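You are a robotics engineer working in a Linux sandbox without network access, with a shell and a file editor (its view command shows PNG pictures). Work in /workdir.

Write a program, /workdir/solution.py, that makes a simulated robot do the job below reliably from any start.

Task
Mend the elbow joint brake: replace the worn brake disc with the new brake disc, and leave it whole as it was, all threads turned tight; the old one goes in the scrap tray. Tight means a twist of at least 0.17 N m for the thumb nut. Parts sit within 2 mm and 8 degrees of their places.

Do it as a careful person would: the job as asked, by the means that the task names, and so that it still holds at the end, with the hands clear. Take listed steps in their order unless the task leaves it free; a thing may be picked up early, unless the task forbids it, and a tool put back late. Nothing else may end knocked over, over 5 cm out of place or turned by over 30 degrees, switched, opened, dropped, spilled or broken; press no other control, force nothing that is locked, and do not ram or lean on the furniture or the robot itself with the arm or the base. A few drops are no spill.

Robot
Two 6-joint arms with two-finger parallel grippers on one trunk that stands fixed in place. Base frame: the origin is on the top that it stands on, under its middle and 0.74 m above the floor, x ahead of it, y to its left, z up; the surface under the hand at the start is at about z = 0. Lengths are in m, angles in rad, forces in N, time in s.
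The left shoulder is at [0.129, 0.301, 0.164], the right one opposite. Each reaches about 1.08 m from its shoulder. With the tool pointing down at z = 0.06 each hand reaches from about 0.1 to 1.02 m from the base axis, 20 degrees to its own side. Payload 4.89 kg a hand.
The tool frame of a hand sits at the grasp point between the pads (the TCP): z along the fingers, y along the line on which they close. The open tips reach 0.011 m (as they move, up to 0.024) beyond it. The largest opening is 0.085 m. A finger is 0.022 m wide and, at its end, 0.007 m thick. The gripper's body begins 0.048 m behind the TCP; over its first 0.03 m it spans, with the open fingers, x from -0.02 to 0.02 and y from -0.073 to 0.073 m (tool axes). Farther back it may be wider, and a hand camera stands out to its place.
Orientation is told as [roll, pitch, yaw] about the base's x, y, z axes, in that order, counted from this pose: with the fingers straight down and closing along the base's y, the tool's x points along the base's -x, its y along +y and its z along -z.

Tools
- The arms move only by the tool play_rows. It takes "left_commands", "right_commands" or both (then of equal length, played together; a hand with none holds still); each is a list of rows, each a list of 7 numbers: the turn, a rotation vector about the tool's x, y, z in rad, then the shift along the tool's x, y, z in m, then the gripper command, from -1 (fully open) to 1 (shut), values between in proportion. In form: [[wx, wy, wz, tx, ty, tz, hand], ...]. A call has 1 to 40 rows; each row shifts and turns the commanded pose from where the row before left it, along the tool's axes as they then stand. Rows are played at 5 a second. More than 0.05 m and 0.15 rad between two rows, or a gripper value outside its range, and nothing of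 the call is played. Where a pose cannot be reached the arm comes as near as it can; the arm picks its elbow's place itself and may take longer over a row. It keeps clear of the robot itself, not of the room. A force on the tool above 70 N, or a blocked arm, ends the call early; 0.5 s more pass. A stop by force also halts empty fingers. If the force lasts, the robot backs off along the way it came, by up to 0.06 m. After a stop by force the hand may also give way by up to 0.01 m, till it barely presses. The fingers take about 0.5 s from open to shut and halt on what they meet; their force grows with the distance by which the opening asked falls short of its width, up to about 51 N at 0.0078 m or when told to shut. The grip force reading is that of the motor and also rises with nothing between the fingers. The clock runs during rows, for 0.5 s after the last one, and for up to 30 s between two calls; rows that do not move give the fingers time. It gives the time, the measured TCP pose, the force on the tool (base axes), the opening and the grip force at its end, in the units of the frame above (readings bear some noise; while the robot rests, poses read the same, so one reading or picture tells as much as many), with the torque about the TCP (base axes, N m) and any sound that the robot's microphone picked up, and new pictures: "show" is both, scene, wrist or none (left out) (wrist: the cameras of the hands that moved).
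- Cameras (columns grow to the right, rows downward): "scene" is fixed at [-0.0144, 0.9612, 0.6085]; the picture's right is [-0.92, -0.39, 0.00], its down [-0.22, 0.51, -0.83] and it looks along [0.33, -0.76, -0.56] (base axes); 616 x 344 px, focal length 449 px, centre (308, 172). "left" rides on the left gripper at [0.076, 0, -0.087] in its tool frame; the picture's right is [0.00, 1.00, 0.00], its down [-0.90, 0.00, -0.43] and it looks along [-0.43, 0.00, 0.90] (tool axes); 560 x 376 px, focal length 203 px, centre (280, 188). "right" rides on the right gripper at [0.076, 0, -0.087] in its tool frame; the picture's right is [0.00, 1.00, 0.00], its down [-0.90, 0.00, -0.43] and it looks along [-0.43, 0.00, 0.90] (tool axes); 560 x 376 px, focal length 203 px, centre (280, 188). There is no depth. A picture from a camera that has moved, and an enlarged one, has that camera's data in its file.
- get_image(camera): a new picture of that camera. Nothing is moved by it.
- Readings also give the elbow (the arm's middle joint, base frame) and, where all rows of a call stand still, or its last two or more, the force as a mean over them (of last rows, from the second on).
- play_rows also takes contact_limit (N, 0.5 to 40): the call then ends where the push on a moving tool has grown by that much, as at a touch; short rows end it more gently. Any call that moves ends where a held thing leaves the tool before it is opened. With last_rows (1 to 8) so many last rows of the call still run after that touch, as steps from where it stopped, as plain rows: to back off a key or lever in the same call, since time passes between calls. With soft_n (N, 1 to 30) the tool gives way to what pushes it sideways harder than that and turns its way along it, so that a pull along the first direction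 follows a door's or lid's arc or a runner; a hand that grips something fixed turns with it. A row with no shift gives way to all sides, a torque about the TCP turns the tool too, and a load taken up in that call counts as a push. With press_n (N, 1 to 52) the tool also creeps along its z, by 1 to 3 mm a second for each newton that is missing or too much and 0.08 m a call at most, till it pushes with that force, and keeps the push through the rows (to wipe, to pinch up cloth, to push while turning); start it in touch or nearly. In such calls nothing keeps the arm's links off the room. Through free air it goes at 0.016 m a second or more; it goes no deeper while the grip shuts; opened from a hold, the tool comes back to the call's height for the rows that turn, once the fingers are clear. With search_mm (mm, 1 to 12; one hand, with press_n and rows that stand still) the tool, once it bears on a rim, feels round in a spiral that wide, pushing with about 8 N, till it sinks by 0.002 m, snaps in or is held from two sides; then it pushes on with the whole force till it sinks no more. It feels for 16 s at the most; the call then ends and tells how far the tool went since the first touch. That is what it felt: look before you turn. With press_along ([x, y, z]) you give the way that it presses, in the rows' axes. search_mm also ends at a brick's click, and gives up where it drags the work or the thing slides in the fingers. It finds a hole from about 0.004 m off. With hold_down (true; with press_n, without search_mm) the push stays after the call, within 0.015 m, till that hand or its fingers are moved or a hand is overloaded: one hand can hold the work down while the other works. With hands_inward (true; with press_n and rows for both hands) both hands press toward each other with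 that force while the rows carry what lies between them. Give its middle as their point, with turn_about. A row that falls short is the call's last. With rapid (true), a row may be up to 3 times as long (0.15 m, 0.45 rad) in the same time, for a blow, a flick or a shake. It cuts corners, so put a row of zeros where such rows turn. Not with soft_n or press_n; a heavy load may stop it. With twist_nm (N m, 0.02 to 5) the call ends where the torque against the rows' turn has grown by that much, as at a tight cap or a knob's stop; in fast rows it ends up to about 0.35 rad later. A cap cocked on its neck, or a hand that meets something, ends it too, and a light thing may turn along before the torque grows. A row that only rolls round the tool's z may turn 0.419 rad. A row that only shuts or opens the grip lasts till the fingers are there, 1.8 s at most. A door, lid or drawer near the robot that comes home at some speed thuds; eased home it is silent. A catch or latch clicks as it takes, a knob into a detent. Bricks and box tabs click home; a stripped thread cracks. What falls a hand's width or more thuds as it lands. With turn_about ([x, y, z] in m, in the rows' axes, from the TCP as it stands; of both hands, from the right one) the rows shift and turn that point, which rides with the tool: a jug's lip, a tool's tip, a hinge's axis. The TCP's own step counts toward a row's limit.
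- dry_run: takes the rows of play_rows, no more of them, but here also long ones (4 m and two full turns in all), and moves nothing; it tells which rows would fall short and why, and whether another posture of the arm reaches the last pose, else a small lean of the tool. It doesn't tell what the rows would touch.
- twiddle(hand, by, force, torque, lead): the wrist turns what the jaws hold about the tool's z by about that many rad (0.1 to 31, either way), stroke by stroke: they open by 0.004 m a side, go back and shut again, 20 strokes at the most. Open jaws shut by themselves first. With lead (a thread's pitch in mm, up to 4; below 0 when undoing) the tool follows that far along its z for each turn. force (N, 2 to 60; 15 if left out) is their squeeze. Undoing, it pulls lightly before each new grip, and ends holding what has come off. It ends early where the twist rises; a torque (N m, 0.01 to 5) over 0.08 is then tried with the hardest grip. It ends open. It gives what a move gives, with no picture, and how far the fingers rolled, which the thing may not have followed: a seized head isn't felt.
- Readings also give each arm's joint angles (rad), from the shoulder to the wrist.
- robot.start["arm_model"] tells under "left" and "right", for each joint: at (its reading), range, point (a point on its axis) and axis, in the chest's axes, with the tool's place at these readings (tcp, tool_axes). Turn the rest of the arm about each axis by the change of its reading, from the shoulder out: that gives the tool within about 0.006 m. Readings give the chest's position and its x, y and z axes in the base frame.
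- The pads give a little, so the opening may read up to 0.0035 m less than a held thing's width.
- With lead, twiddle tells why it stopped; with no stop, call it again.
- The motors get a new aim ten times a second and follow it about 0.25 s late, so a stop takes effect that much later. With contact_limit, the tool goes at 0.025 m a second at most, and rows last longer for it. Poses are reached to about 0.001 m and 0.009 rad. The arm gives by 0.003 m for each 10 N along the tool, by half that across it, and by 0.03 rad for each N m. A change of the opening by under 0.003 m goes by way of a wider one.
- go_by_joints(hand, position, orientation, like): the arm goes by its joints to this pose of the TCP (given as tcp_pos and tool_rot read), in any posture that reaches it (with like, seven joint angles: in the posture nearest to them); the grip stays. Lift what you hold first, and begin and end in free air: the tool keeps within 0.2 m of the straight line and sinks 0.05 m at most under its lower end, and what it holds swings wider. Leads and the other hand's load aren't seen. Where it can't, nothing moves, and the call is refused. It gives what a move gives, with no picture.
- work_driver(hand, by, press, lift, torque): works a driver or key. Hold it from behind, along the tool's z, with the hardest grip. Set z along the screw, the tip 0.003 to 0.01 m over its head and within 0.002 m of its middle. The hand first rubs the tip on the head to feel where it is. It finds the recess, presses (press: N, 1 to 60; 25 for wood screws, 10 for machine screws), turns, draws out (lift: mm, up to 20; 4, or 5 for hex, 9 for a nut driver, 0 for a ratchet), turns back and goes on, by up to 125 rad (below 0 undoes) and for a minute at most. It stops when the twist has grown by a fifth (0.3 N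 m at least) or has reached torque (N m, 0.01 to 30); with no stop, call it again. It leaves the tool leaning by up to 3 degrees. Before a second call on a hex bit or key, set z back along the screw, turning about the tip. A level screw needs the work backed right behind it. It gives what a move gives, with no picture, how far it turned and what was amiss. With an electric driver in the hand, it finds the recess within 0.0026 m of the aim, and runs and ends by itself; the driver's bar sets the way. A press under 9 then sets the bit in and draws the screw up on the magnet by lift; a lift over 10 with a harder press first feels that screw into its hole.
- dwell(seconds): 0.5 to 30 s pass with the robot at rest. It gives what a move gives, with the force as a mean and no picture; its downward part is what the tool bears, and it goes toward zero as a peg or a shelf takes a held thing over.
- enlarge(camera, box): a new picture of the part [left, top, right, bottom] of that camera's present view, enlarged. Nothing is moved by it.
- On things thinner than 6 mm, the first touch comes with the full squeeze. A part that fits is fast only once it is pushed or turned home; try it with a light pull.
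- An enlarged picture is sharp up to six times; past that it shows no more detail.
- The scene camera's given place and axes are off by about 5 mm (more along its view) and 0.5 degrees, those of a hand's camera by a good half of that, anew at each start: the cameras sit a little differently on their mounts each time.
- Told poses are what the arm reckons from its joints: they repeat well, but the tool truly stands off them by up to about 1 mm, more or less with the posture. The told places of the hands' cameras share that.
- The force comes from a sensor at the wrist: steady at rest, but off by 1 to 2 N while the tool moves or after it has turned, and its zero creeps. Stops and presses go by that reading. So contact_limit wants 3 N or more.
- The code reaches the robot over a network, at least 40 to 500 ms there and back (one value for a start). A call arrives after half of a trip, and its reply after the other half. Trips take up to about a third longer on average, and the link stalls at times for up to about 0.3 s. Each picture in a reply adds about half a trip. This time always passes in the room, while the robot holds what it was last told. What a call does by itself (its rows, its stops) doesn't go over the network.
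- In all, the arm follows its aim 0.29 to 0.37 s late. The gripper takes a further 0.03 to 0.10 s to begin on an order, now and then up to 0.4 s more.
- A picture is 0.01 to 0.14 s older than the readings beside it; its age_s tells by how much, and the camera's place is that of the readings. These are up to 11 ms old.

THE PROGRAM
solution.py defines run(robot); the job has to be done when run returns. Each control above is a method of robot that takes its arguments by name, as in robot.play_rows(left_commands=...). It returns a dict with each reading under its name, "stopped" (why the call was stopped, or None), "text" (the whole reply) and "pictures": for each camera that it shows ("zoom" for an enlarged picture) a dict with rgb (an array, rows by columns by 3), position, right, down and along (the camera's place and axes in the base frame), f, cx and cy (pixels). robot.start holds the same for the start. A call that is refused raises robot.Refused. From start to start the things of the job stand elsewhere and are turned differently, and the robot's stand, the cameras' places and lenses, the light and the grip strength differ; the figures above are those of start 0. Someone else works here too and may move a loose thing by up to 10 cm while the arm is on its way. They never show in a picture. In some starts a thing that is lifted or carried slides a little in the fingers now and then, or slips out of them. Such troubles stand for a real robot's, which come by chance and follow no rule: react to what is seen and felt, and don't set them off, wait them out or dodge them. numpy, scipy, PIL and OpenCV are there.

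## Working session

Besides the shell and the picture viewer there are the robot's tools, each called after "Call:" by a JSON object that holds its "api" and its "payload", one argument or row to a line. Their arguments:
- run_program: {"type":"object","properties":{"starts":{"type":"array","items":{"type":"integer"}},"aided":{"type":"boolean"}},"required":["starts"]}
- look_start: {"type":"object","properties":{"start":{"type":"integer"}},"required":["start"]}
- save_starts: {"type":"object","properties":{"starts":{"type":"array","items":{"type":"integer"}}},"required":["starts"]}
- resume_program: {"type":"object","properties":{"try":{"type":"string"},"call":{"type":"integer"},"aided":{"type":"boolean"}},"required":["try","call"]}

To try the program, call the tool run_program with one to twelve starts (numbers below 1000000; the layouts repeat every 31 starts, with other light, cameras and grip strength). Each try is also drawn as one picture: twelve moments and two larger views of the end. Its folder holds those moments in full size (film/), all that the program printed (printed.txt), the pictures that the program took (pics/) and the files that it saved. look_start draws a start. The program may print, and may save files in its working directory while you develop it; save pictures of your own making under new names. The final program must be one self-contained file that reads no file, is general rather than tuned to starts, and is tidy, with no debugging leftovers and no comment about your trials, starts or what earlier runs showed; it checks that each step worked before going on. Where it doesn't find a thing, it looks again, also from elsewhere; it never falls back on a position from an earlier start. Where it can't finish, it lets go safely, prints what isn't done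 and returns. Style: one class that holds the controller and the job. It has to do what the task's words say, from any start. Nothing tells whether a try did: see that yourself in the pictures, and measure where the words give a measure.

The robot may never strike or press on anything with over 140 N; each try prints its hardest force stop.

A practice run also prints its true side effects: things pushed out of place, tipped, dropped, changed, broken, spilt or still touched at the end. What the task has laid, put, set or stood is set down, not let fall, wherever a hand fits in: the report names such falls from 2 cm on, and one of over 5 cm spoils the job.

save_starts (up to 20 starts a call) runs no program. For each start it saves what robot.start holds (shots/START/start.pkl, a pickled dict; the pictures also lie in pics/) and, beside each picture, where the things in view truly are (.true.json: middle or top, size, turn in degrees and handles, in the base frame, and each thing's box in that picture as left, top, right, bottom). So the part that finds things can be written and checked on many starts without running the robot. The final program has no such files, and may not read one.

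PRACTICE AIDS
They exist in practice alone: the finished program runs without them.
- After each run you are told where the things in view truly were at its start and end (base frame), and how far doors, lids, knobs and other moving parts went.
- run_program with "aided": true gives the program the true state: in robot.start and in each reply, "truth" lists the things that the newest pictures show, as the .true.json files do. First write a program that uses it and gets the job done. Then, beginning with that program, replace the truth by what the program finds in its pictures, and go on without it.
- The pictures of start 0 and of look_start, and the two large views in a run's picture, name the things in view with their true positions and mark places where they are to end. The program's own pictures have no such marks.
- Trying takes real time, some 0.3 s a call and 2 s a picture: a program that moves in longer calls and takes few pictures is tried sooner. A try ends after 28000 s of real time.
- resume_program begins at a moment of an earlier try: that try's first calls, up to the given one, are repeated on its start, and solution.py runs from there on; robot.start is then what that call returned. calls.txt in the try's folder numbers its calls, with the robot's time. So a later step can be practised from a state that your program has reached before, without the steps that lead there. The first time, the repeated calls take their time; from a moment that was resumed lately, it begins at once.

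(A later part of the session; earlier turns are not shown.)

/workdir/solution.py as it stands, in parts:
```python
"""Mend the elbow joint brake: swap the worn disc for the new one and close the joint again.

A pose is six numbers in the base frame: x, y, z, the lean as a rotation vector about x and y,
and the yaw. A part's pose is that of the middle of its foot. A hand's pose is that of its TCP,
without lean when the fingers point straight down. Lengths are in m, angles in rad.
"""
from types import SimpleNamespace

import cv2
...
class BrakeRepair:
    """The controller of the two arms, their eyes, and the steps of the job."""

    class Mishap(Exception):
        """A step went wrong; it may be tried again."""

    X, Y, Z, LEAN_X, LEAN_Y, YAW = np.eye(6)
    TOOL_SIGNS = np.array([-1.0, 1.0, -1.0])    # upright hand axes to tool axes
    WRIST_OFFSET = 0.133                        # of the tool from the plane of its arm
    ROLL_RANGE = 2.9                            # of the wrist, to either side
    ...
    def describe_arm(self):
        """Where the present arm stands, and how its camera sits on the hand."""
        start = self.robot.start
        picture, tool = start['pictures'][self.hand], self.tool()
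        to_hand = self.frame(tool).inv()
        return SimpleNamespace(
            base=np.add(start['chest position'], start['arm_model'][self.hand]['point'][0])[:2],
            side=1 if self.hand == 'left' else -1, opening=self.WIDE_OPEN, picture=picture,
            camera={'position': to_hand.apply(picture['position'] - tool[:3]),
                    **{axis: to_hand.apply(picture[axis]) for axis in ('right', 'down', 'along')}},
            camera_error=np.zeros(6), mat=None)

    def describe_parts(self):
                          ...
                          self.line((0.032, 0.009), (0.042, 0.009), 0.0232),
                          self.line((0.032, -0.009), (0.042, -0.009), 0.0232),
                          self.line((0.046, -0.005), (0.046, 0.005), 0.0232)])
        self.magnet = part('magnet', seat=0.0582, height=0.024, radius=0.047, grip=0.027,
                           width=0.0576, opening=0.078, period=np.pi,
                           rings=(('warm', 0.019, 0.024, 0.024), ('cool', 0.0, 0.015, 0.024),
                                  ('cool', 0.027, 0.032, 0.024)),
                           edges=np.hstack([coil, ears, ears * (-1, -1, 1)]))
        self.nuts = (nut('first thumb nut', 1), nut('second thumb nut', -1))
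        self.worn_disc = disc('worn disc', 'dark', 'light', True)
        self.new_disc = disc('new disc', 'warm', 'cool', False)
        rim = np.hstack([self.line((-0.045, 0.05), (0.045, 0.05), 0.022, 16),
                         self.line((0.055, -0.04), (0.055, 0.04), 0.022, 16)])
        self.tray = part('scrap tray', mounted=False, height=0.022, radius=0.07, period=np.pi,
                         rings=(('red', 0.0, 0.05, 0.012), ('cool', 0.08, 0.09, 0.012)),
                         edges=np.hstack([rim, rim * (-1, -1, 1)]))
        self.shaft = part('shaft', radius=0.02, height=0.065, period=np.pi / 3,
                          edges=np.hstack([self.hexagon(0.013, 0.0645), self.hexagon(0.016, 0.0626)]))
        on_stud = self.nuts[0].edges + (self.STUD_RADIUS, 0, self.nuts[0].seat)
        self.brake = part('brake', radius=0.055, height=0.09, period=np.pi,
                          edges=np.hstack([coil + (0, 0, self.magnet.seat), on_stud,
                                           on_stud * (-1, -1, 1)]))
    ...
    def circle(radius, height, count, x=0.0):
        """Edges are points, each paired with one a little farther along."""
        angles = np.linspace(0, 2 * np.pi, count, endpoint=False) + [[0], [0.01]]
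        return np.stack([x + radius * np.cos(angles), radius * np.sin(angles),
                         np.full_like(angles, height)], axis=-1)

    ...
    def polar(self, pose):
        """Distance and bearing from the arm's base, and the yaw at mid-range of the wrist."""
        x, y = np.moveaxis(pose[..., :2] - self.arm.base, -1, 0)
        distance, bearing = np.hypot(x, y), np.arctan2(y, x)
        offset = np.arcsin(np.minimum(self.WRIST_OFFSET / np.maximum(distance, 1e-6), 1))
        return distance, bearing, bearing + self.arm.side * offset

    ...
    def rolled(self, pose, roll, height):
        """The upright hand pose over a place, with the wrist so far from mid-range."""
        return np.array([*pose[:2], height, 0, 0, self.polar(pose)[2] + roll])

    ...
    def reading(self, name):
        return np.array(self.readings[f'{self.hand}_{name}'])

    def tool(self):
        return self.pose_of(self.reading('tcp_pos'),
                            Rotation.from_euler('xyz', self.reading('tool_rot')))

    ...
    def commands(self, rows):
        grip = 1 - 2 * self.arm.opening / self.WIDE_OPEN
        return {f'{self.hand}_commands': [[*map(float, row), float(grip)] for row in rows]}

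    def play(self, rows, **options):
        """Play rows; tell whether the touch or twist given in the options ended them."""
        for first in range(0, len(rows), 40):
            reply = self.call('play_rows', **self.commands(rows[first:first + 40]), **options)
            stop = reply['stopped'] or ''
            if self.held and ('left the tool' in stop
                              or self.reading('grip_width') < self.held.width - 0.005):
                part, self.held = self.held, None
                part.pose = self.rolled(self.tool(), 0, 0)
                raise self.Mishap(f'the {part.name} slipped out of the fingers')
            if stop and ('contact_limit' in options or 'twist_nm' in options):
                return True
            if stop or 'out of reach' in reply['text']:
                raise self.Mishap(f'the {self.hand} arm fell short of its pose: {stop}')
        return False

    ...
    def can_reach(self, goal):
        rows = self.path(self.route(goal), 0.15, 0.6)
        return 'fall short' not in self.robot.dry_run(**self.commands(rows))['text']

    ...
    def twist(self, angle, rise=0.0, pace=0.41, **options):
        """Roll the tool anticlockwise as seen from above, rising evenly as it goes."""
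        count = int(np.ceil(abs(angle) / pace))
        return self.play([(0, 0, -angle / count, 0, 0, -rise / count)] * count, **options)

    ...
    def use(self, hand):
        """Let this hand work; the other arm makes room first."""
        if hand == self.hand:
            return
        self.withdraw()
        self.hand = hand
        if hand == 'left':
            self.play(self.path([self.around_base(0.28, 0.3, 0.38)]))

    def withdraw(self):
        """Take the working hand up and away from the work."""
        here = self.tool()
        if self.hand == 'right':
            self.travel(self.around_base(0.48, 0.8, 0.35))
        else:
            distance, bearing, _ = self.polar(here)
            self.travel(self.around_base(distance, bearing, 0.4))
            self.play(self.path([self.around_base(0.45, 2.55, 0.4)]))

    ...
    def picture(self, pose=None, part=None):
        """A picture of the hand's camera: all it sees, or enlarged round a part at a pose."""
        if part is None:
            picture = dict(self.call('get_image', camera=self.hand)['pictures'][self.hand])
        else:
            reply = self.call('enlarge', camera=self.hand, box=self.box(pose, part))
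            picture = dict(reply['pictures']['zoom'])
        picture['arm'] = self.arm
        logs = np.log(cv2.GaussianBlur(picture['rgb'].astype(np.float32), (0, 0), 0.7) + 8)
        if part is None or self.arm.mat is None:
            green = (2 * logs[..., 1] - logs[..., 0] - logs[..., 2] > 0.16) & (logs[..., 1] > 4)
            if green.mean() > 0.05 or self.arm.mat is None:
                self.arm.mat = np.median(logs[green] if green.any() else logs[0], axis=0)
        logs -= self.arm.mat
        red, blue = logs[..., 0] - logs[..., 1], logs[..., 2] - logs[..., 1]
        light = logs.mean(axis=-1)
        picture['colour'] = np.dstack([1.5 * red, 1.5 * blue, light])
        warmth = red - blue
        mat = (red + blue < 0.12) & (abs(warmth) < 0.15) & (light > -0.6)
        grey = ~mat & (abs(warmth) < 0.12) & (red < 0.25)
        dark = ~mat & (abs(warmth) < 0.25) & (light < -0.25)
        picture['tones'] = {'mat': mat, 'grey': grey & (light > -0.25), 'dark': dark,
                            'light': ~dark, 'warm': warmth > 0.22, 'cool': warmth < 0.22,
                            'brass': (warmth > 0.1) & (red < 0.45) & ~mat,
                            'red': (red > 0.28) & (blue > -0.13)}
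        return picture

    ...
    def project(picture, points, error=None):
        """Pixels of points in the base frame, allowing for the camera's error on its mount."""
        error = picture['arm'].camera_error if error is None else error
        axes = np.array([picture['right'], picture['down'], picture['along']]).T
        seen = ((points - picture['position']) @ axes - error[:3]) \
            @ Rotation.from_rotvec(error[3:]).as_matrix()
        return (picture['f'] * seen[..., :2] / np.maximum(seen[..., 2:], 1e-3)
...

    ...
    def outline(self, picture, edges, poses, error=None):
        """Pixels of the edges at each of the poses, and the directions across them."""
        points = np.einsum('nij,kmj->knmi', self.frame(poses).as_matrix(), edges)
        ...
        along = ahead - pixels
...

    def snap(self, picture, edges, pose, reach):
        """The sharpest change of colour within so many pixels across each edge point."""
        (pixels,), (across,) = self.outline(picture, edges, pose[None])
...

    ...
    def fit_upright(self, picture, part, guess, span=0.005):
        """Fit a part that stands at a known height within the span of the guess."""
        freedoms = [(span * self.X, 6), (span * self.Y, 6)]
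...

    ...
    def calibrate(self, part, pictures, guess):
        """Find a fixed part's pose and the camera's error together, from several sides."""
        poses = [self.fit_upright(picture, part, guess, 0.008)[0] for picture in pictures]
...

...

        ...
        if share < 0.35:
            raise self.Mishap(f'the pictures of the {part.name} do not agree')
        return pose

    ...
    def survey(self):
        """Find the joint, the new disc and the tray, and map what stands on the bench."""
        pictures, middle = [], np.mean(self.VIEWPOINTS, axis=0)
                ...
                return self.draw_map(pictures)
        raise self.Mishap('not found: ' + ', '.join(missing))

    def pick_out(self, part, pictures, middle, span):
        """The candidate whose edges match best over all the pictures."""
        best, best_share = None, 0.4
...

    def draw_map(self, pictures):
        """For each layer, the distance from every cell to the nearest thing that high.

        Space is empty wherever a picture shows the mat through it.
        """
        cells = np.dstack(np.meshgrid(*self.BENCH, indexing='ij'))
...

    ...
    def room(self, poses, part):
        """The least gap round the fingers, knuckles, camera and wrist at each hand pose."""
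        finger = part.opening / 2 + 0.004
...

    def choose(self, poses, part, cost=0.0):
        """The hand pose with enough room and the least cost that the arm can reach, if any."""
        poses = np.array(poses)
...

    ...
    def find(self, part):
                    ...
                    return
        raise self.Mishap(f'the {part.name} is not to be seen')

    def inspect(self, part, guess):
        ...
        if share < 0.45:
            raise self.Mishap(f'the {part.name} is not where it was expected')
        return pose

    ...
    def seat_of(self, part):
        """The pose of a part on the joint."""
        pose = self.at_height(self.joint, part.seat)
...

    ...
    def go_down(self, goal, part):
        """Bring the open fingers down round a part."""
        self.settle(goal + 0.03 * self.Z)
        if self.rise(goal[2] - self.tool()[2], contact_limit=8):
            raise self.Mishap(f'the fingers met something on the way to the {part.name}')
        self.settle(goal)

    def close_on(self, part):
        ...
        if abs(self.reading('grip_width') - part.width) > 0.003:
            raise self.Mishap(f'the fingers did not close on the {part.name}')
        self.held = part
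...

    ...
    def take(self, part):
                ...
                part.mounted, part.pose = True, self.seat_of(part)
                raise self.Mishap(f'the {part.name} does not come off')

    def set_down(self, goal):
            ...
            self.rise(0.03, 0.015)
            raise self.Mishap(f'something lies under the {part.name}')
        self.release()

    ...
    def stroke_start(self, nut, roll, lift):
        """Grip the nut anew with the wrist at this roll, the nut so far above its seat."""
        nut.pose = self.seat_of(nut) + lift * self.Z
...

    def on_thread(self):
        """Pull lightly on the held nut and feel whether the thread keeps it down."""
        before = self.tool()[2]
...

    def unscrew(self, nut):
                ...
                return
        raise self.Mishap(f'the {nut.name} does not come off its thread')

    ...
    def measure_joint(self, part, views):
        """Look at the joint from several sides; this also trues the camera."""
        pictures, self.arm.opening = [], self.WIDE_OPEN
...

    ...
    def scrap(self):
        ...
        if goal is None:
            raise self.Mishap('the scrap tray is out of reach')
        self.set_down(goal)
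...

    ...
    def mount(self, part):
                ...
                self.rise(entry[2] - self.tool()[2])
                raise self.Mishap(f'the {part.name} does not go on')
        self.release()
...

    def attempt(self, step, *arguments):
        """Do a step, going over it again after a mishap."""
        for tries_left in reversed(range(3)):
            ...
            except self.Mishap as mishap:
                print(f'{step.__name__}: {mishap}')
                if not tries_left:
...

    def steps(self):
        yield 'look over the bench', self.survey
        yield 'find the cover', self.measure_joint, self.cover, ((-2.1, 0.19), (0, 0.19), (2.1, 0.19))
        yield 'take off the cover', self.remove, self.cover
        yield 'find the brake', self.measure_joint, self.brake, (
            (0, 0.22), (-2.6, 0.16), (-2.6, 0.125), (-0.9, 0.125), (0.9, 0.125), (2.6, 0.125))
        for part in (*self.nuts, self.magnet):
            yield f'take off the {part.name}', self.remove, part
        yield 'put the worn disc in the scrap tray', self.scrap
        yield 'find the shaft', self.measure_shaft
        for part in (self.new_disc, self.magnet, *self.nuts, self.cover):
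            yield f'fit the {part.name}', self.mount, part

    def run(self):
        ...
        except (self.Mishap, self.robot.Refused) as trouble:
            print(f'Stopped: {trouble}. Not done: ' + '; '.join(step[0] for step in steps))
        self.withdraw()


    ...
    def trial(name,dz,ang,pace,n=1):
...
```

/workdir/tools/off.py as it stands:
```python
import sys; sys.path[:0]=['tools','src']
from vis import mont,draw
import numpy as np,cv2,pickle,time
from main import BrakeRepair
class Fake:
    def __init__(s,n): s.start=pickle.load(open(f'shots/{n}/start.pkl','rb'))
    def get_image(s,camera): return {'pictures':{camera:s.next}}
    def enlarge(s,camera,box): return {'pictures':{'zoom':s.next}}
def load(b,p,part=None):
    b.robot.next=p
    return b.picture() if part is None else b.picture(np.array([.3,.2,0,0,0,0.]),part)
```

View /workdir/runs/015_start5/film.png

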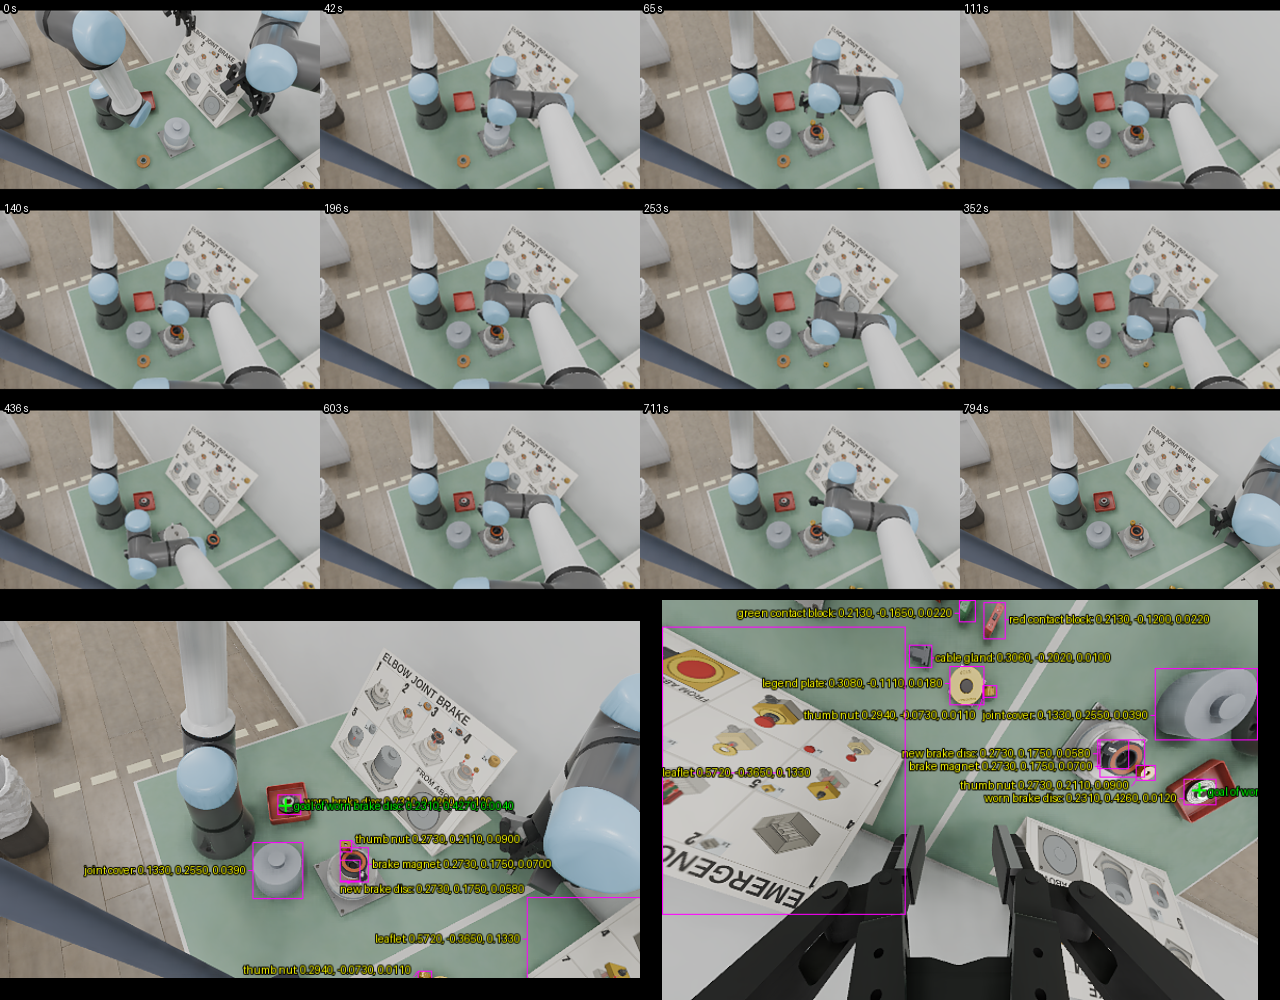

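```bash
cd /workdir && for n in 0 3 5; do echo == $n; grep -B4 -A1 -m1 "slipped out" runs/015_start$n/log.txt | sed -E 's/ F=.* w=/ w=/' | cut -c1-330; done; grep -h "FIT.*find magnet" runs/015_start0/log.txt runs/015_start3/log.txt | cut -c1-200 | head -4;  grep -h -m2 "FIT.*find second" runs/015_start5/log.txt | cut -c1-200;  cat runs/015_start5/printed.txt
```

```text
== 0
 310 t459.5 go_down/settle n1  p=[354.1, 155.7, 26.2] r=[0.008, -0.005, 0.78] w=0.078 g=0.1 
 311 t460.5 go_down/settle n1  p=[354.2, 155.4, 27.2] r=[-0.005, -0.001, 0.778] w=0.078 g=0.0 
 312 t462.3 close_on/set_fingers n1  p=[354.2, 155.3, 27.5] r=[-0.005, 0.001, 0.78] w=0.0576 g=50.6 
 313 t464.6 mount/travel n13  p=[337.0, 184.4, 160.1] r=[-0.002, 0.002, 0.976] w=0.0 g=37.5 ['stopped in row 9 (right hand): the held thing left the tool; the commanded pose is now the']
MISHAP call 313 the magnet slipped out of the fingers
 314 t465.9 _run_code/set_fingers n1  p=[337.5, 184.0, 160.0] r=[-0.003, 0.003, 0.972] w=0.04 g=0.0 
== 3
 221 t415.1 go_down/settle n1  p=[322.2, 224.5, 85.0] r=[0.0, -0.005, 1.58] w=0.0775 g=0.0 
 222 t417.1 close_on/set_fingers n1  p=[322.4, 224.7, 85.1] r=[0.0, -0.003, 1.58] w=0.0577 g=40.6 
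 223 t419.1 take/rise n5 {'contact_limit': 30} p=[322.4, 224.2, 110.0] r=[0.0, -0.003, 1.58] w=0.0577 g=40.3 
 225 t423.5 set_down/travel n12  p=[282.3, 365.1, 47.6] r=[-0.003, 0.003, 0.796] w=0.0 g=33.3 ['heard: thud', 'stopped in row 12 (right hand): the held thing left the tool; the commanded pose is now th']
MISHAP call 225 the magnet slipped out of the fingers
 226 t424.9 _run_code/set_fingers n1  p=[282.3, 365.0, 47.6] r=[-0.003, 0.003, 0.796] w=0.04 g=0.0 
== 5
 212 t329.3 unscrew/twist n15  p=[273.1, 138.5, 116.1] r=[0.006, -0.002, -2.4] w=0.0227 g=51.2 
 213 t330.3 on_thread/rise n2  p=[273.3, 138.4, 120.3] r=[0.003, -0.004, -2.403] w=0.0227 g=51.1 
 214 t332.0 take/rise n5 {'contact_limit': 30} p=[273.2, 138.5, 144.9] r=[0.003, -0.004, -2.405] w=0.0227 g=50.8 
 216 t334.1 set_down/travel n21  p=[292.8, 114.6, 160.4] r=[0.007, -0.004, -3.061] w=0.0 g=41.0 ['stopped in row 8 (right hand): the held thing left the tool; the commanded pose is now the']
MISHAP call 216 the second thumb nut slipped out of the fingers
 217 t335.2 _run_code/set_fingers n1  p=[292.8, 114.6, 160.4] r=[0.007, -0.004, -3.061] w=0.04 g=0.0 
   FIT 301 find magnet [354.22, 155.37, 0.0] [0.0, 0.0, 44.9] d=[0.05, -0.01, 0.0] share 0.90 TRUE [0.354, 0.155, 0.012] -135.0 {'tilt': 0, 'foot_top_z': [0.0, 0.024]}
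   FIT 319 find magnet [361.5, 149.31, 0.0] [0.0, 0.0, 44.2] d=[0.5, -1.09, 0.0] share 0.93 TRUE [0.361, 0.149, 0.012] -135.0 {'tilt': 0, 'foot_top_z': [0.0, 0.024]}
   FIT 470 find second thumb nut [259.84, 173.4, 0.0] [0.0, 0.0, 53.3] d=[-0.96, 4.8, 0.0] share 0.18 TRUE [0.273, 0.211, 0.09] 40.0 {'tilt': 0, 'foot_top_z': [0.082, 0.097]}
   FIT 471 find second thumb nut [280.59, 205.91, 0.0] [0.0, 0.0, 53.3] d=[1.79, 1.31, 0.0] share 0.26 TRUE [0.273, 0.211, 0.09] 40.0 {'tilt': 0, 'foot_top_z': [0.082, 0.097]}
remove: the second thumb nut slipped out of the fingers
mount: the second thumb nut is not to be seen
mount: the second thumb nut is not to be seen
mount: the second thumb nut is not to be seen
Stopped: the second thumb nut is not to be seen. Not done: fit the second thumb nut; fit the cover
```

```bash
cd /workdir && cat > src/main.py <<'E'
"""Mend the elbow joint brake: swap the worn disc for the new one and close the joint again.

A pose is six numbers in the base frame: x, y, z, the lean as a rotation vector about x and y,
and the yaw. A part's pose is that of the middle of its foot. A hand's pose is that of its TCP,
without lean when the fingers point straight down; they close along its y, and its camera is on
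its -x side. The right hand looks and works; the left one carries what is beyond its reach.
Lengths are in m, angles in rad.
"""
from types import SimpleNamespace

import cv2
import numpy as np
from scipy.optimize import least_squares
from scipy.spatial.transform import Rotation


class BrakeRepair:
    """The controller of the two arms, their eyes, and the steps of the job."""

    class Mishap(Exception):
        """A step went wrong; it may be tried again."""

    X, Y, Z, LEAN_X, LEAN_Y, YAW = np.eye(6)
    TOOL_SIGNS = np.array([-1.0, 1.0, -1.0])    # hand axes to tool axes
    WRIST_OFFSET = 0.133                        # of the tool from the plane of its arm
    ROLL_RANGE = 2.9                            # of the wrist, to either side
    LEAN_RANGE = (-0.35, 0.96)                  # near the bench: camera down, camera up
    REACH = (0.21, 0.87)                        # from an arm's base, with the tool upright
    WIDE_OPEN = 0.085
    FINGER_TIP, FINGER_EDGE = 0.024, 0.011      # beyond the TCP, beside it
    BRAKE_HEIGHT = 0.098                        # of the joint without its cover
    STUD_RADIUS = 0.036                         # from the joint's axis
    THREAD_PITCH, THREAD_LENGTH = 0.001, 0.006
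    TIGHT = 0.17                                # N m
    CELL, LAYER = 0.005, 0.02                   # of the map of the bench
    BENCH = (np.arange(-0.05, 0.75, CELL), np.arange(-0.3, 0.8, CELL))
    VIEWPOINTS = np.array([(0.30, 0.02, 0.32, 0, 0, 1.57), (0.38, 0.18, 0.30, 0, 0, 3.14),
                           (0.27, 0.31, 0.27, 0, 0, 1.57), (0.17, 0.25, 0.32, 0, 0, 0.0),
                           (0.20, 0.30, 0.28, 0, 0, -1.2)])
    MORE_VIEWPOINTS = np.array([(0.42, 0.10, 0.36, 0, 0, 0.6), (0.24, 0.12, 0.36, 0, 0, 2.8),
                                (0.36, 0.26, 0.30, 0, 0, 2.2)])

    def __init__(self, robot):
        self.robot = robot
        self.readings = dict(robot.start)
        self.arms = {}
        for self.hand in ('right', 'left'):
            self.arms[self.hand] = self.describe_arm()
        self.camera_error = np.zeros(6)
        self.mat_colour = None
        self.held = None
        self.map = None
        self.joint = None
        self.mishap_poses = []
        self.describe_parts()

    # ---------------------------------------------------------------- what things look like

    def describe_arm(self):
        """Where the present arm stands, and how its camera sits on the hand."""
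        start = self.robot.start
        picture, tool = start['pictures'][self.hand], self.tool()
        to_hand = self.frame(tool).inv()
        return SimpleNamespace(
            base=np.add(start['chest position'], start['arm_model'][self.hand]['point'][0])[:2],
            side=1 if self.hand == 'left' else -1, aim=tool, opening=self.WIDE_OPEN, picture=picture,
            camera={'position': to_hand.apply(picture['position'] - tool[:3]),
                    **{axis: to_hand.apply(picture[axis]) for axis in ('right', 'down', 'along')}})

    def describe_parts(self):
        """Sizes, grips and looks of the parts.

        rings: tone, inner and outer radius, height. body: cylinders as radius, bottom, top.
        edges: those seen from above. rims: the round edges, from whichever side.
        """
        def part(name, **features):
            return SimpleNamespace(**{'name': name, 'pose': None, 'mounted': True, 'lost': False,
                                      'period': 0, 'in_hand': None, 'steepest': 0.8, **features})

        def rims(*circles):
            return np.hstack([self.circle(radius, height, 32) for radius, height in circles])

        def nut(name, side):
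            return part(name, side=side, seat=0.0823, height=0.0145, radius=0.0115, grip=0.027,
                        width=0.0228, opening=0.038, steepest=np.pi,
                        rings=(('brass', 0.004, 0.010, 0.0145), ('cool', 0.018, 0.024, 0.007)),
                        body=((0.011, 0.0045, 0.0145), (0.007, 0.0, 0.0045)),
                        edges=np.hstack([self.circle(0.011, 0.0145, 48),
                                         self.circle(0.00413, 0.0145, 24)]),
                        rims=rims((0.011, 0.0145), (0.011, 0.0045), (0.007, 0.0),
                                  (0.00413, 0.0145), (0.00413, 0.0)))

        def disc(name, tone, around, mounted):
            return part(name, mounted=mounted, seat=0.0497, height=0.016, radius=0.028,
                        grip=0.034, width=0.0281, opening=0.046, period=np.pi / 3,
                        rings=((tone, 0.017, 0.026, 0.007), ('cool', 0.0, 0.012, 0.016),
                               (around, 0.032, 0.040, 0.004)),
                        body=((0.0279, 0.0, 0.0072), (0.0138, 0.0072, 0.016)),
                        edges=np.hstack([self.circle(0.0279, 0.0072, 48),
                                         self.circle(0.0138, 0.016, 24),
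                                         self.hexagon(0.01845, 0.016), self.hexagon(0.0164, 0.015)]),
                        rims=rims((0.0279, 0.0072), (0.0279, 0.0), (0.0138, 0.016), (0.0138, 0.0072)))

        self.cover = part('cover', seat=0.044, height=0.078, radius=0.0525, grip=0.087,
                          width=0.0355, opening=0.06, steepest=1.7,
                          rings=(('grey', 0.0, 0.046, 0.06), ('mat', 0.058, 0.068, 0.06)),
                          body=((0.0514, 0.0, 0.0596), (0.018, 0.0596, 0.0766)),
                          edges=np.hstack([self.circle(0.0514, 0.0596, 96),
                                           self.circle(0.018, 0.0766, 24)]),
                          rims=rims((0.0514, 0.0596), (0.0525, 0.0), (0.018, 0.0766)))
        coil = np.hstack([self.circle(0.02505, 0.0238, 48), self.circle(0.01786, 0.0238, 36)])
        ears = np.hstack([self.circle(0.0038, 0.0232, 16, self.STUD_RADIUS),
                          self.line((0.032, 0.009), (0.042, 0.009), 0.0232),
                          self.line((0.032, -0.009), (0.042, -0.009), 0.0232),
                          self.line((0.046, -0.005), (0.046, 0.005), 0.0232)])
        self.magnet = part('magnet', seat=0.0582, height=0.024, radius=0.047, grip=0.027,
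                           width=0.0576, opening=0.078, period=np.pi,
                           rings=(('warm', 0.019, 0.024, 0.024), ('cool', 0.0, 0.015, 0.024),
                                  ('cool', 0.027, 0.032, 0.024)),
                           body=((0.029, 0.0, 0.0238),),
                           edges=np.hstack([coil, ears, ears * (-1, -1, 1)]),
                           rims=rims((0.02505, 0.0238), (0.01786, 0.0238), (0.029, 0.0)))
        self.nuts = (nut('first thumb nut', 1), nut('second thumb nut', -1))
        self.worn_disc = disc('worn disc', 'dark', 'light', True)
        self.new_disc = disc('new disc', 'warm', 'cool', False)
        rim = np.hstack([self.line((-0.045, 0.05), (0.045, 0.05), 0.022, 16),
                         self.line((0.055, -0.04), (0.055, 0.04), 0.022, 16)])
        self.tray = part('scrap tray', mounted=False, height=0.022, floor=0.004, radius=0.07,
                         period=np.pi, steepest=0,
                         rings=(('red', 0.0, 0.05, 0.012), ('cool', 0.08, 0.09, 0.012)),
                         edges=np.hstack([rim, rim * (-1, -1, 1)]))
        self.shaft = part('shaft', radius=0.02, height=0.065, period=np.pi / 3,
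                          edges=np.hstack([self.hexagon(0.013, 0.0645), self.hexagon(0.016, 0.0626)]))
        on_stud = self.nuts[0].edges + (self.STUD_RADIUS, 0, self.nuts[0].seat)
        self.brake = part('brake', radius=0.055, height=0.09, period=np.pi,
                          edges=np.hstack([coil + (0, 0, self.magnet.seat), on_stud,
                                           on_stud * (-1, -1, 1)]))
        self.parts = (self.cover, *self.nuts, self.magnet, self.worn_disc, self.new_disc)

    @staticmethod
    def circle(radius, height, count, x=0.0):
        """Edges are points, each paired with one a little farther along."""
        angles = np.linspace(0, 2 * np.pi, count, endpoint=False) + [[0], [0.01]]
        return np.stack([x + radius * np.cos(angles), radius * np.sin(angles),
                         np.full_like(angles, height)], axis=-1)

    @staticmethod
    def line(start, end, height, count=6):
        points = np.linspace((*start, height), (*end, height), count)
        return np.stack([points, points + 0.01 * (points[1] - points[0])])

    @classmethod
    def hexagon(cls, across_flats, height):
        flat = cls.line((across_flats / 2, -0.22 * across_flats),
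                        (across_flats / 2, 0.22 * across_flats), height)
        return np.hstack([flat @ Rotation.from_euler('z', k * np.pi / 3).as_matrix()
                          for k in range(6)])

    # ---------------------------------------------------------------- geometry

    @staticmethod
    def wrap(angle, period=2 * np.pi):
        return (angle + period / 2) % period - period / 2

    @staticmethod
    def frame(pose):
        return (Rotation.from_rotvec(pose[..., 3:] * (1, 1, 0))
                * Rotation.from_rotvec(pose[..., 3:] * (0, 0, 1)))

    @staticmethod
    def pose_of(position, frame):
        _, _, z, w = np.moveaxis(frame.as_quat(), -1, 0)
        yaw = np.multiply.outer(2 * np.arctan2(z * np.copysign(1, w), abs(w)), (0, 0, 1))
        lean = (frame * Rotation.from_rotvec(-yaw)).as_rotvec() * (1, 1, 0)
        return np.concatenate(np.broadcast_arrays(position, lean + yaw), axis=-1)

    def compose(self, outer, *inners):
        for inner in inners:
            frame = self.frame(outer)
            outer = self.pose_of(outer[..., :3] + frame.apply(inner[..., :3]), frame * self.frame(inner))
        return outer

    def invert(self, pose):
        frame = self.frame(pose).inv()
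        return self.pose_of(-frame.apply(pose[..., :3]), frame)

    def placed(self, points, poses):
        """The points of a thing at each of the poses."""
        return (np.einsum('nij,...mj->...nmi', self.frame(poses).as_matrix(), points)
                + poses[:, None, :3])

    def at_height(self, pose, height):
        return pose * (1 - self.Z) + height * self.Z

    @staticmethod
    def apart(one, other):
        return np.linalg.norm(one[..., :2] - other[..., :2], axis=-1)

    @staticmethod
    def tilt(pose):
        return np.linalg.norm(pose[..., 3:5], axis=-1)

    def heights(self, part, pose):
        """The lowest and the highest point of a part at a pose."""
        heights = self.placed(part.rims[0], pose[None])[..., 2]
        return heights.min(), heights.max()

    def polar(self, pose):
        """Distance and bearing from the arm's base, and the yaw at mid-range of the wrist."""
        x, y = np.moveaxis(pose[..., :2] - self.arm.base, -1, 0)
        distance, bearing = np.hypot(x, y), np.arctan2(y, x)
        offset = np.arcsin(np.minimum(self.WRIST_OFFSET / np.maximum(distance, 1e-6), 1))
        return distance, bearing, bearing + self.arm.side * offset

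    def roll(self, pose):
        return self.wrap(pose[..., 5] - self.polar(pose)[2])

    def rolled(self, pose, roll, height):
        """The upright hand pose over a place, with the wrist so far from mid-range."""
        return np.array([*pose[:2], height, 0, 0, self.polar(pose)[2] + roll])

    def around_base(self, distance, bearing, height):
        place = self.arm.base + distance * np.array([np.cos(bearing), np.sin(bearing)])
        return self.rolled(place, 0, height)

    def in_reach(self, pose, hand, margin=0.0):
        distance = self.apart(pose, self.arms[hand].base)
        return (self.REACH[0] + margin <= distance) & (distance <= self.REACH[1] - margin)

    # ---------------------------------------------------------------- controller

    @property
    def arm(self):
        return self.arms[self.hand]

    def reading(self, name):
        return np.array(self.readings[f'{self.hand}_{name}'])

    def tool(self):
        return self.pose_of(self.reading('tcp_pos'),
                            Rotation.from_euler('xyz', self.reading('tool_rot')))

    def call(self, control, **arguments):
        reply = getattr(self.robot, control)(**arguments)
        self.readings.update(reply)
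        return reply

    def commands(self, steps):
        """Rows for steps, each a pose as seen from the one before."""
        steps = np.array(steps)
        rows = np.c_[self.frame(steps).as_rotvec() * self.TOOL_SIGNS, steps[:, :3] * self.TOOL_SIGNS,
                     np.full(len(steps), 1 - 2 * self.arm.opening / self.WIDE_OPEN)]
        return {f'{self.hand}_commands': rows.tolist()}

    def play(self, steps, **options):
        """Make the steps; tell whether the touch given in the options ended them."""
        for first in range(0, len(steps), 40):
            batch = steps[first:first + 40]
            reply = self.call('play_rows', **self.commands(batch), **options)
            stop = reply['stopped'] or ('out of reach' if 'out of reach' in reply['text'] else '')
            self.arm.aim = self.tool() if stop or 'press_n' in options \
                else self.compose(self.arm.aim, *batch)
            if self.held and ('left the tool' in stop
                              or self.reading('grip_width') < self.held.width - 0.009):
                part, self.held = self.held, None
                part.pose, part.lost = self.compose(self.tool(), part.in_hand), True
                raise self.Mishap(f'the {part.name} slipped out of the fingers')
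            if reply['stopped'] and 'contact_limit' in options:
                return True
            if stop:
                raise self.Mishap(f'the {self.hand} arm fell short of its pose: {stop}')
        return False

    def path(self, waypoints, pace=0.045, turn=0.145):
        """Steps through the waypoints, in arcs round the arm's base."""
        path, start = [], self.arm.aim
        for goal in waypoints:
            ends = [(*self.polar(pose)[:2], *pose[2:5], self.roll(pose)) for pose in (start, goal)]
            for count in range(1, 200):
                poses = np.linspace(*ends, count + 1)
                poses[:, :2] = self.arm.base + poses[:, :1] * np.c_[np.cos(poses[:, 1]),
                                                                    np.sin(poses[:, 1])]
                poses[:, 5] += self.polar(poses)[2]
                steps = self.compose(self.invert(poses[:-1]), poses[1:])
                if (self.frame(steps).magnitude().max() <= turn
                        and np.linalg.norm(steps[:, :3], axis=1).max() <= pace):
                    break
            path += list(steps)
            start = goal
        return path

    def safe_height(self):
        """The least height at which the hand and its load pass over everything on the bench."""
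        tops = [self.heights(part, part.pose)[1] for part in self.parts
                if part.pose is not None and part is not self.held]
        hanging = self.held.grip + 0.007 if self.held else self.FINGER_TIP + 0.012
        return max(self.BRAKE_HEIGHT, *tops, 0) + hanging

    def route(self, goal):
        """Waypoints from here to the goal, or to the safe height over it."""
        here, height = self.arm.aim, self.safe_height()
        up = [self.at_height(here, height)] if here[2] < height - 0.001 else []
        return [*up, self.at_height(goal, max(goal[2], height))]

    def travel(self, goal):
        """Go to the goal over the things on the bench, feeling the way down among them."""
        route = self.route(goal)
        self.play(self.path(route, 0.025 if self.held else 0.045))
        if goal[2] < route[-1][2] and self.feel_way(goal, 8):
            raise self.Mishap(f'the {self.hand} hand met something on its way down')

    def feel_way(self, goal, force):
        """Go slowly to the goal; tell whether a touch of this force came first."""
        return self.play(self.path([goal], 0.004), contact_limit=force)

    def can_reach(self, goal):
        steps = self.path([*self.route(goal), goal], 0.15, 0.6)
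        return 'fall short' not in self.robot.dry_run(**self.commands(steps))['text']

    def settle(self, goal):
        """Go to a goal close by, and make up for a pose that reads off."""
        for _ in range(3):
            self.play(self.path([goal], 0.01))
            error = self.compose(self.invert(self.arm.aim), self.tool())
            if np.hypot(*error[:2]) < 0.0008 and abs(error[2]) < 0.0012 and abs(error[3:]).max() < 0.011:
                return
            self.arm.aim = self.compose(self.arm.aim, 0.6 * error)

    def rise(self, distance, pace=0.015):
        self.play(self.path([self.arm.aim + distance * self.Z], pace))

    def twist(self, angle, rise=0.0):
        """Roll the tool anticlockwise as seen from above, rising evenly as it goes."""
        count = int(np.ceil(abs(angle) / 0.41))
        self.play([(angle * self.YAW + rise * self.Z) / count] * count)

    def set_fingers(self, opening):
        self.arm.opening = min(opening, self.WIDE_OPEN)
        self.play([np.zeros(6)])

    def use(self, hand):
        """Let this hand work; the other arm makes room first."""
        if hand == self.hand:
            return
        self.withdraw()
        self.hand = hand
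        if hand == 'left':
            self.play(self.path([self.around_base(0.28, 0.3, 0.38)]))

    def withdraw(self):
        """Take the working hand up and away from the work."""
        if self.hand == 'right':
            self.travel(self.around_base(0.48, 0.8, 0.35))
        else:
            distance, bearing, _ = self.polar(self.arm.aim)
            self.travel(self.around_base(max(distance, 0.28), bearing, 0.4))
            self.play(self.path([self.around_base(0.45, 2.55, 0.4)]))

    # ---------------------------------------------------------------- pictures

    def picture(self, pose=None, part=None, margin=0.008):
        """A picture of the hand's camera: all it sees, or enlarged round a part at a pose."""
        if part is None:
            picture = dict(self.call('get_image', camera=self.hand)['pictures'][self.hand])
        else:
            reply = self.call('enlarge', camera=self.hand, box=self.box(pose, part, margin))
            picture = dict(reply['pictures']['zoom'])
        logs = np.log(cv2.GaussianBlur(picture['rgb'].astype(np.float32), (0, 0), 0.7) + 8)
        if part is None:
            green = (2 * logs[..., 1] - logs[..., 0] - logs[..., 2] > 0.16) & (logs[..., 1] > 4)
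            if green.mean() > 0.05 or self.mat_colour is None:
                self.mat_colour = np.median(logs[green] if green.any() else logs[0], axis=0)
        logs -= self.mat_colour
        red, blue = logs[..., 0] - logs[..., 1], logs[..., 2] - logs[..., 1]
        light, warmth = logs.mean(axis=-1), red - blue
        mat = (red + blue < 0.12) & (abs(warmth) < 0.15) & (light > -0.6)
        grey = ~mat & (abs(warmth) < 0.12) & (red < 0.25)
        dark = ~mat & (abs(warmth) < 0.25) & (light < -0.25)
        picture['tones'] = {'mat': mat, 'grey': grey & (light > -0.25), 'dark': dark,
                            'light': ~dark, 'warm': warmth > 0.22, 'cool': warmth < 0.22,
                            'brass': (warmth > 0.1) & (red < 0.45) & ~mat,
                            'red': (red > 0.28) & (blue > -0.13)}
        picture['colour'], picture['slopes'] = np.dstack([1.5 * red, 1.5 * blue, light]), {}
        return picture

    def box(self, pose, part, margin):
        """The part of the camera's view that holds a part at this pose."""
        tool = self.tool()
        view = {**self.arm.picture,
                **{key: self.frame(tool).apply(value) for key, value in self.arm.camera.items()}}
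        view['position'] = view['position'] + tool[:3]
        pixels = self.project(view, self.circle(part.radius + margin, part.height, 16)[0] + pose[:3])
        size = np.array(view['rgb'].shape[1::-1])
        half = np.clip((np.ptp(pixels, axis=0) / size).max(), 1 / 6, 1) * size / 2
        middle = np.clip((pixels.min(axis=0) + pixels.max(axis=0)) / 2, half, size - half)
        return [int(round(value)) for value in (*(middle - half), *(middle + half))]

    def project(self, picture, points, error=None):
        """Pixels of points in the base frame, allowing for the camera's error on its mount."""
        error = self.camera_error if error is None else error
        axes = np.array([picture['right'], picture['down'], picture['along']]).T
        seen = ((points - picture['position']) @ axes - error[:3]) \
            @ Rotation.from_rotvec(error[3:]).as_matrix()
        return (picture['f'] * seen[..., :2] / np.maximum(seen[..., 2:], 1e-3)
                + (picture['cx'] - 0.5, picture['cy'] - 0.5))

    @staticmethod
    def sample(image, pixels, border=cv2.BORDER_CONSTANT):
        return cv2.remap(np.asarray(image, np.float32), np.clip(pixels, -9, 9999).astype(np.float32),
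                         None, cv2.INTER_LINEAR, borderMode=border)

    def outline(self, picture, edges, poses, error=None):
        """Pixels of the edges at each of the poses, and the directions across them."""
        pixels, ahead = self.project(picture, self.placed(edges, poses), error)
        along = ahead - pixels
        along /= np.linalg.norm(along, axis=-1, keepdims=True) + 1e-12
        return pixels, along[..., ::-1] * (-1, 1)

    def snap(self, picture, edges, pose, reach):
        """The sharpest change of colour within so many pixels across each edge point."""
        (pixels,), (across,) = self.outline(picture, edges, pose[None])
        steps = np.arange(-reach - 1, reach + 1.1, 0.5)
        line = pixels[:, None] + steps[:, None] * across[:, None]
        along = across[:, None, ::-1] * (-1, 1)
        profile = np.mean([self.sample(picture['colour'], line + k * along, cv2.BORDER_REPLICATE)
                           for k in range(-2, 3)], axis=0)
        change = np.linalg.norm(profile[:, 2:] - profile[:, :-2], axis=-1)
        peak = np.clip(change.argmax(axis=1), 1, change.shape[1] - 2)
        before, top, after = (change[np.arange(len(peak)), peak + k] for k in (-1, 0, 1))
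        offset = steps[peak + 1] + np.clip((after - before) / (4 * (2 * top - before - after) + 1e-9),
                                           -0.5, 0.5)
        size = np.array(picture['rgb'].shape[1::-1])
        inside = ((pixels > 3) & (pixels < size - 4)).all(axis=1)
        found = inside & (top >= np.maximum(before, after)) & (top > 0.012)
        return SimpleNamespace(picture=picture, edges=edges, pixels=pixels + offset[:, None] * across,
                               across=across, found=found, close=found & (abs(offset) < 1.3))

    def misfit(self, snaps, pose, error=None):
        """How far the edges at this pose lie from where they were snapped to, in pixels."""
        return np.concatenate([
            ((self.outline(seen.picture, seen.edges, pose[None], error)[0][0] - seen.pixels)
             * seen.across).sum(axis=1)[seen.found] for seen in snaps])

    def sweep(self, sights, guess, freedoms):
        """Try a grid of poses on the sights, each a picture with the edges that it shows.

        A freedom is the largest change of the pose one way, and the steps to try on each side.
        Gives the best contrast along the edges, its amounts of each way, and the grid's stride.
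        """
        ways = np.array([way for way, _ in freedoms])
        grid = np.stack(np.meshgrid(*(np.arange(-steps, steps + 1) / max(steps, 1)
                                      for _, steps in freedoms)), axis=-1).reshape(-1, len(ways))
        contrasts = []
        for picture, edges in sights:
            distance = np.linalg.norm(guess[:3] + (0, 0, edges[..., 2].mean()) - picture['position'])
            stride = round(picture['f'] / distance
                           * max(np.linalg.norm(way[:3]) / steps for way, steps in freedoms if steps))
            if stride not in picture['slopes']:
                smooth = cv2.GaussianBlur(picture['colour'], (0, 0), max(0.4 * stride, 0.6))
                picture['slopes'][stride] = np.gradient(smooth, axis=(1, 0))
            pixels, across = self.outline(picture, edges, guess + grid @ ways)
            change = sum(self.sample(slope, pixels) * across[..., k, None]
                         for k, slope in enumerate(picture['slopes'][stride]))
            contrasts.append(np.sqrt(np.linalg.norm(change, axis=-1)))
        contrast = np.hstack(contrasts).mean(axis=1)
        return contrast.max(), grid[contrast.argmax()], stride

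    def fit(self, sights, guess, freedoms):
        """The pose at which the edges match the sights best, and the share of them that do."""
        ways = np.array([way for way, _ in freedoms])
        _, amounts, stride = self.sweep(sights, guess, freedoms)
        for reach in (max(stride, 3), max(stride / 2, 3), 3, 2):
            snaps = [self.snap(*sight, guess + amounts @ ways, reach) for sight in sights]
            amounts = least_squares(lambda trial: np.r_[self.misfit(snaps, guess + trial @ ways), trial],
                                    amounts, loss='cauchy', f_scale=reach / 4).x
        pose = guess + amounts @ ways
        return pose, np.concatenate([self.snap(*sight, pose, 4).close for sight in sights]).mean()

    def fit_upright(self, picture, part, guess, span=0.005):
        """Fit a part that stands at a known height within the span of the guess."""
        freedoms = [(span * self.X, 6), (span * self.Y, 6)]
        if part.period:
            freedoms.append((part.period / 2 * self.YAW, round(part.period / 0.14)))
        return self.fit([(picture, part.edges)], guess, freedoms)

    def rims_in_sight(self, picture, part, pose):
        """The round edges of a part at this pose that its own body does not hide."""
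        eye = self.frame(pose).inv().apply(picture['position'] - pose[:3])
        rays = eye - part.rims[0]
        rays *= part.radius / np.linalg.norm(rays, axis=1, keepdims=True)
        x, y, z = np.moveaxis(part.rims[0] + np.geomspace(0.05, 2, 14)[:, None, None] * rays, -1, 0)
        hidden = np.any([(np.hypot(x, y) < radius - 0.0002) & (z > bottom) & (z < top)
                         for radius, bottom, top in part.body], axis=(0, 1))
        return part.rims[:, ~hidden]

    def fit_any_way(self, pictures, part, place):
        """Fit a part that may lie tilted or tipped over near a place, from several sides."""
        middle = place + part.height / 2 * self.Z
        span = 0.002 + 0.25 * part.radius
        shifts = [(span * self.X, 3), (span * self.Y, 3), (1.33 * span * self.Z, 4)]
        attitudes = []
        for tilt in np.arange(0, part.steepest + 0.01, np.pi / 12):
            for heading in np.linspace(0, 2 * np.pi, max(round(24 * np.sin(tilt)), 1), endpoint=False):
                attitude = self.compose(tilt * (np.cos(heading) * self.LEAN_X + np.sin(heading) * self.LEAN_Y),
                                        -part.height / 2 * self.Z)
                sights = [(picture, self.placed(self.rims_in_sight(picture, part, middle + attitude),
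                                                attitude[None])[:, 0]) for picture in pictures]
                attitudes.append((self.sweep(sights, middle, shifts)[0], attitude, sights))
        fits = []
        for _, attitude, sights in sorted(attitudes, key=lambda entry: -entry[0])[:12]:
            pose, share = self.fit(sights, middle, [*shifts, (0.2 * self.LEAN_X, 0), (0.2 * self.LEAN_Y, 0)])
            fits.append((self.compose(pose, attitude), share))
        pose, share = max(fits, key=lambda fit: fit[1])
        if part.period:
            spin = [(0.001 * self.Z, 1), (part.period / 2 * self.YAW, round(part.period / 0.07))]
            pose = self.fit([(picture, part.edges) for picture in pictures], pose, spin)[0]
        return pose, share

    def candidates(self, part, pictures, middle, span, floors):
        """Places near the middle where the part's colour rings show, each with how well they do."""
        step = 0.002
        axis = np.arange(-span, span, step)
        x, y = np.meshgrid(middle[0] + axis, middle[1] + axis)
        scores = np.ones((len(floors), len(pictures), *x.shape), np.float32)
        for tone, inner, outer, height in part.rings:
            offsets = step * np.arange(-round(outer / step), round(outer / step) + 1)
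            radii = np.hypot(*np.meshgrid(offsets, offsets))
            ring = np.float32((radii >= inner) & (radii <= outer))
            for level, view in np.ndindex(scores.shape[:2]):
                picture = pictures[view]
                pixels = self.project(picture, np.dstack([x, y, np.full_like(x, floors[level] + height)]))
                scores[level, view] *= cv2.filter2D(self.sample(picture['tones'][tone], pixels), -1,
                                                    ring / ring.sum(), borderType=cv2.BORDER_CONSTANT)
        scores = np.array([cv2.GaussianBlur(score, (0, 0), 0.05 * part.radius / step)
                           for score in scores.mean(axis=1)])
        places = []
        while len(places) < 4 and scores.max() > 0.12:
            level, *cell = np.unravel_index(scores.argmax(), scores.shape)
            place = np.array([x[tuple(cell)], y[tuple(cell)], floors[level], 0, 0, 0])
            places.append((place, scores.max()))
            scores[:, np.hypot(x - place[0], y - place[1]) < 1.5 * part.radius] = 0
        return places

    def calibrate(self, part, pictures, guess):
        """Find a fixed part's pose and the camera's error together, from several sides."""
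        poses = [self.fit_upright(picture, part, guess, 0.008)[0] for picture in pictures]
        free = self.X + self.Y + self.YAW * bool(part.period)
        yaws = poses[0][5] + self.wrap(np.array(poses)[:, 5] - poses[0][5], part.period or 1)
        pose = np.median(poses, axis=0) * (1 - self.YAW) + np.median(yaws) * self.YAW
        poses = [own * (1 - self.YAW) + pose * self.YAW for own in poses]
        error_before = self.camera_error
        for reach, softness in ((7, 3), (4, 1.5), (4, 1), (4, 0.7)):
            snaps = [self.snap(picture, part.edges, own, reach) for picture, own in zip(pictures, poses)]
            result = least_squares(
                lambda trial: np.r_[self.misfit(snaps, pose + trial[6:] * free, trial[:6]), trial[6:],
                                    np.tile(trial[:6] / np.repeat((0.003, 0.008), 3), 9)],
                np.r_[self.camera_error, np.zeros(6)], loss='cauchy', f_scale=softness, x_scale=0.001).x
            self.camera_error, pose = result[:6], pose + result[6:] * free
            poses = [pose] * len(pictures)
        if np.mean([seen.close for seen in snaps]) < 0.35:
            self.camera_error = error_before
            raise self.Mishap(f'the pictures of the {part.name} do not agree')
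        return pose

    # ---------------------------------------------------------------- the bench

    def look_from(self, viewpoints, *close_up):
        """Pictures from those of the viewpoints that the arm can reach."""
        pictures, self.arm.opening = [], self.WIDE_OPEN
        for viewpoint in viewpoints:
            if self.can_reach(viewpoint):
                self.travel(viewpoint)
                pictures.append(self.picture(*close_up))
        return pictures

    def views_of(self, pose):
        """Viewpoints from which the camera looks down on a place from three sides."""
        height = max(0.17, self.safe_height())
        distance, bearing, _ = self.polar(pose)
        distance = np.clip(distance, self.REACH[0] + 0.03, self.REACH[1] - 0.5 * (height - 0.14))
        return [self.around_base(distance, bearing, height) + roll * self.YAW for roll in (0, 2.1, -2.1)]

    def survey(self):
        """Find the joint, the new disc and the tray, and map what stands on the bench."""
        self.use('right')
        pictures, wanted = [], (self.cover, self.new_disc, self.tray)
        for viewpoints in (self.VIEWPOINTS, self.MORE_VIEWPOINTS):
            pictures += self.look_from(viewpoints)
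            for part in wanted:
                part.pose = self.pick_out(part, pictures)
            if all(part.pose is not None for part in wanted):
                return self.draw_map(pictures)
        raise self.Mishap('not found: ' + ', '.join(part.name for part in wanted if part.pose is None))

    def pick_out(self, part, pictures):
        """The candidate whose edges match best over all the pictures."""
        best, best_share = None, 0.4
        for place, _ in self.candidates(part, pictures, self.VIEWPOINTS.mean(axis=0), 0.55,
                                        [part.seat if part.mounted else 0]):
            fits = sorted((self.fit_upright(picture, part, place, 0.008) for picture in pictures),
                          key=lambda fit: -fit[1])
            share = np.mean([share for _, share in fits[:3]])
            if share > best_share:
                best, best_share = fits[0][0], share
        return best

    def draw_map(self, pictures):
        """For each layer, the distance from every cell to the nearest thing that high.

        Space is empty wherever a picture shows the mat through it.
        """
        cells = np.dstack(np.meshgrid(*self.BENCH, indexing='ij'))
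        seen = np.ones(cells.shape[:2], bool)
        for part in (self.new_disc, self.tray):
            seen &= self.apart(cells, part.pose) > part.radius + 0.015
        bases = np.min([self.apart(cells, arm.base) for arm in self.arms.values()], axis=0) < 0.09
        from_joint = self.apart(cells, self.cover.pose)
        mats = [cv2.erode(np.uint8(picture['tones']['mat']), np.ones((3, 3))) for picture in pictures]
        layers = []
        for height in np.arange(0, 0.2, self.LAYER):
            points = np.dstack([cells, np.full(seen.shape, height)])
            for picture, mat in zip(pictures, mats):
                seen &= self.sample(mat, self.project(picture, points)) < 0.9
            if height > 0:
                seen &= from_joint > 0.1
            joint = (from_joint < self.brake.radius) & (height < self.BRAKE_HEIGHT)
            solid = cv2.morphologyEx(np.uint8(seen | bases | joint), cv2.MORPH_OPEN, np.ones((3, 3)))
            layers.append(self.CELL * cv2.distanceTransform(1 - solid, cv2.DIST_L2, 5))
        self.map = np.array(layers)

    def gap(self, points, part):
        """Level distance from the points to whatever but this part reaches up to them."""
        layer = np.clip(points[..., 2] / self.LAYER, 0, len(self.map) - 1).astype(int)
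        cells = [np.clip(np.round((points[..., k] - axis[0]) / self.CELL), 0, len(axis) - 1).astype(int)
                 for k, axis in enumerate(self.BENCH)]
        gap = self.map[layer, cells[0], cells[1]]
        for other in (*self.parts, self.tray):
            if other is not part and not other.mounted:
                beside = self.apart(points, other.pose) - other.radius
                gap = np.where(points[..., 2] < other.height + 0.008, np.minimum(gap, beside), gap)
        return gap

    def room(self, poses, part):
        """The least gap round the fingers, knuckles, camera and wrist at each hand pose."""
        finger = part.opening / 2 + 0.004
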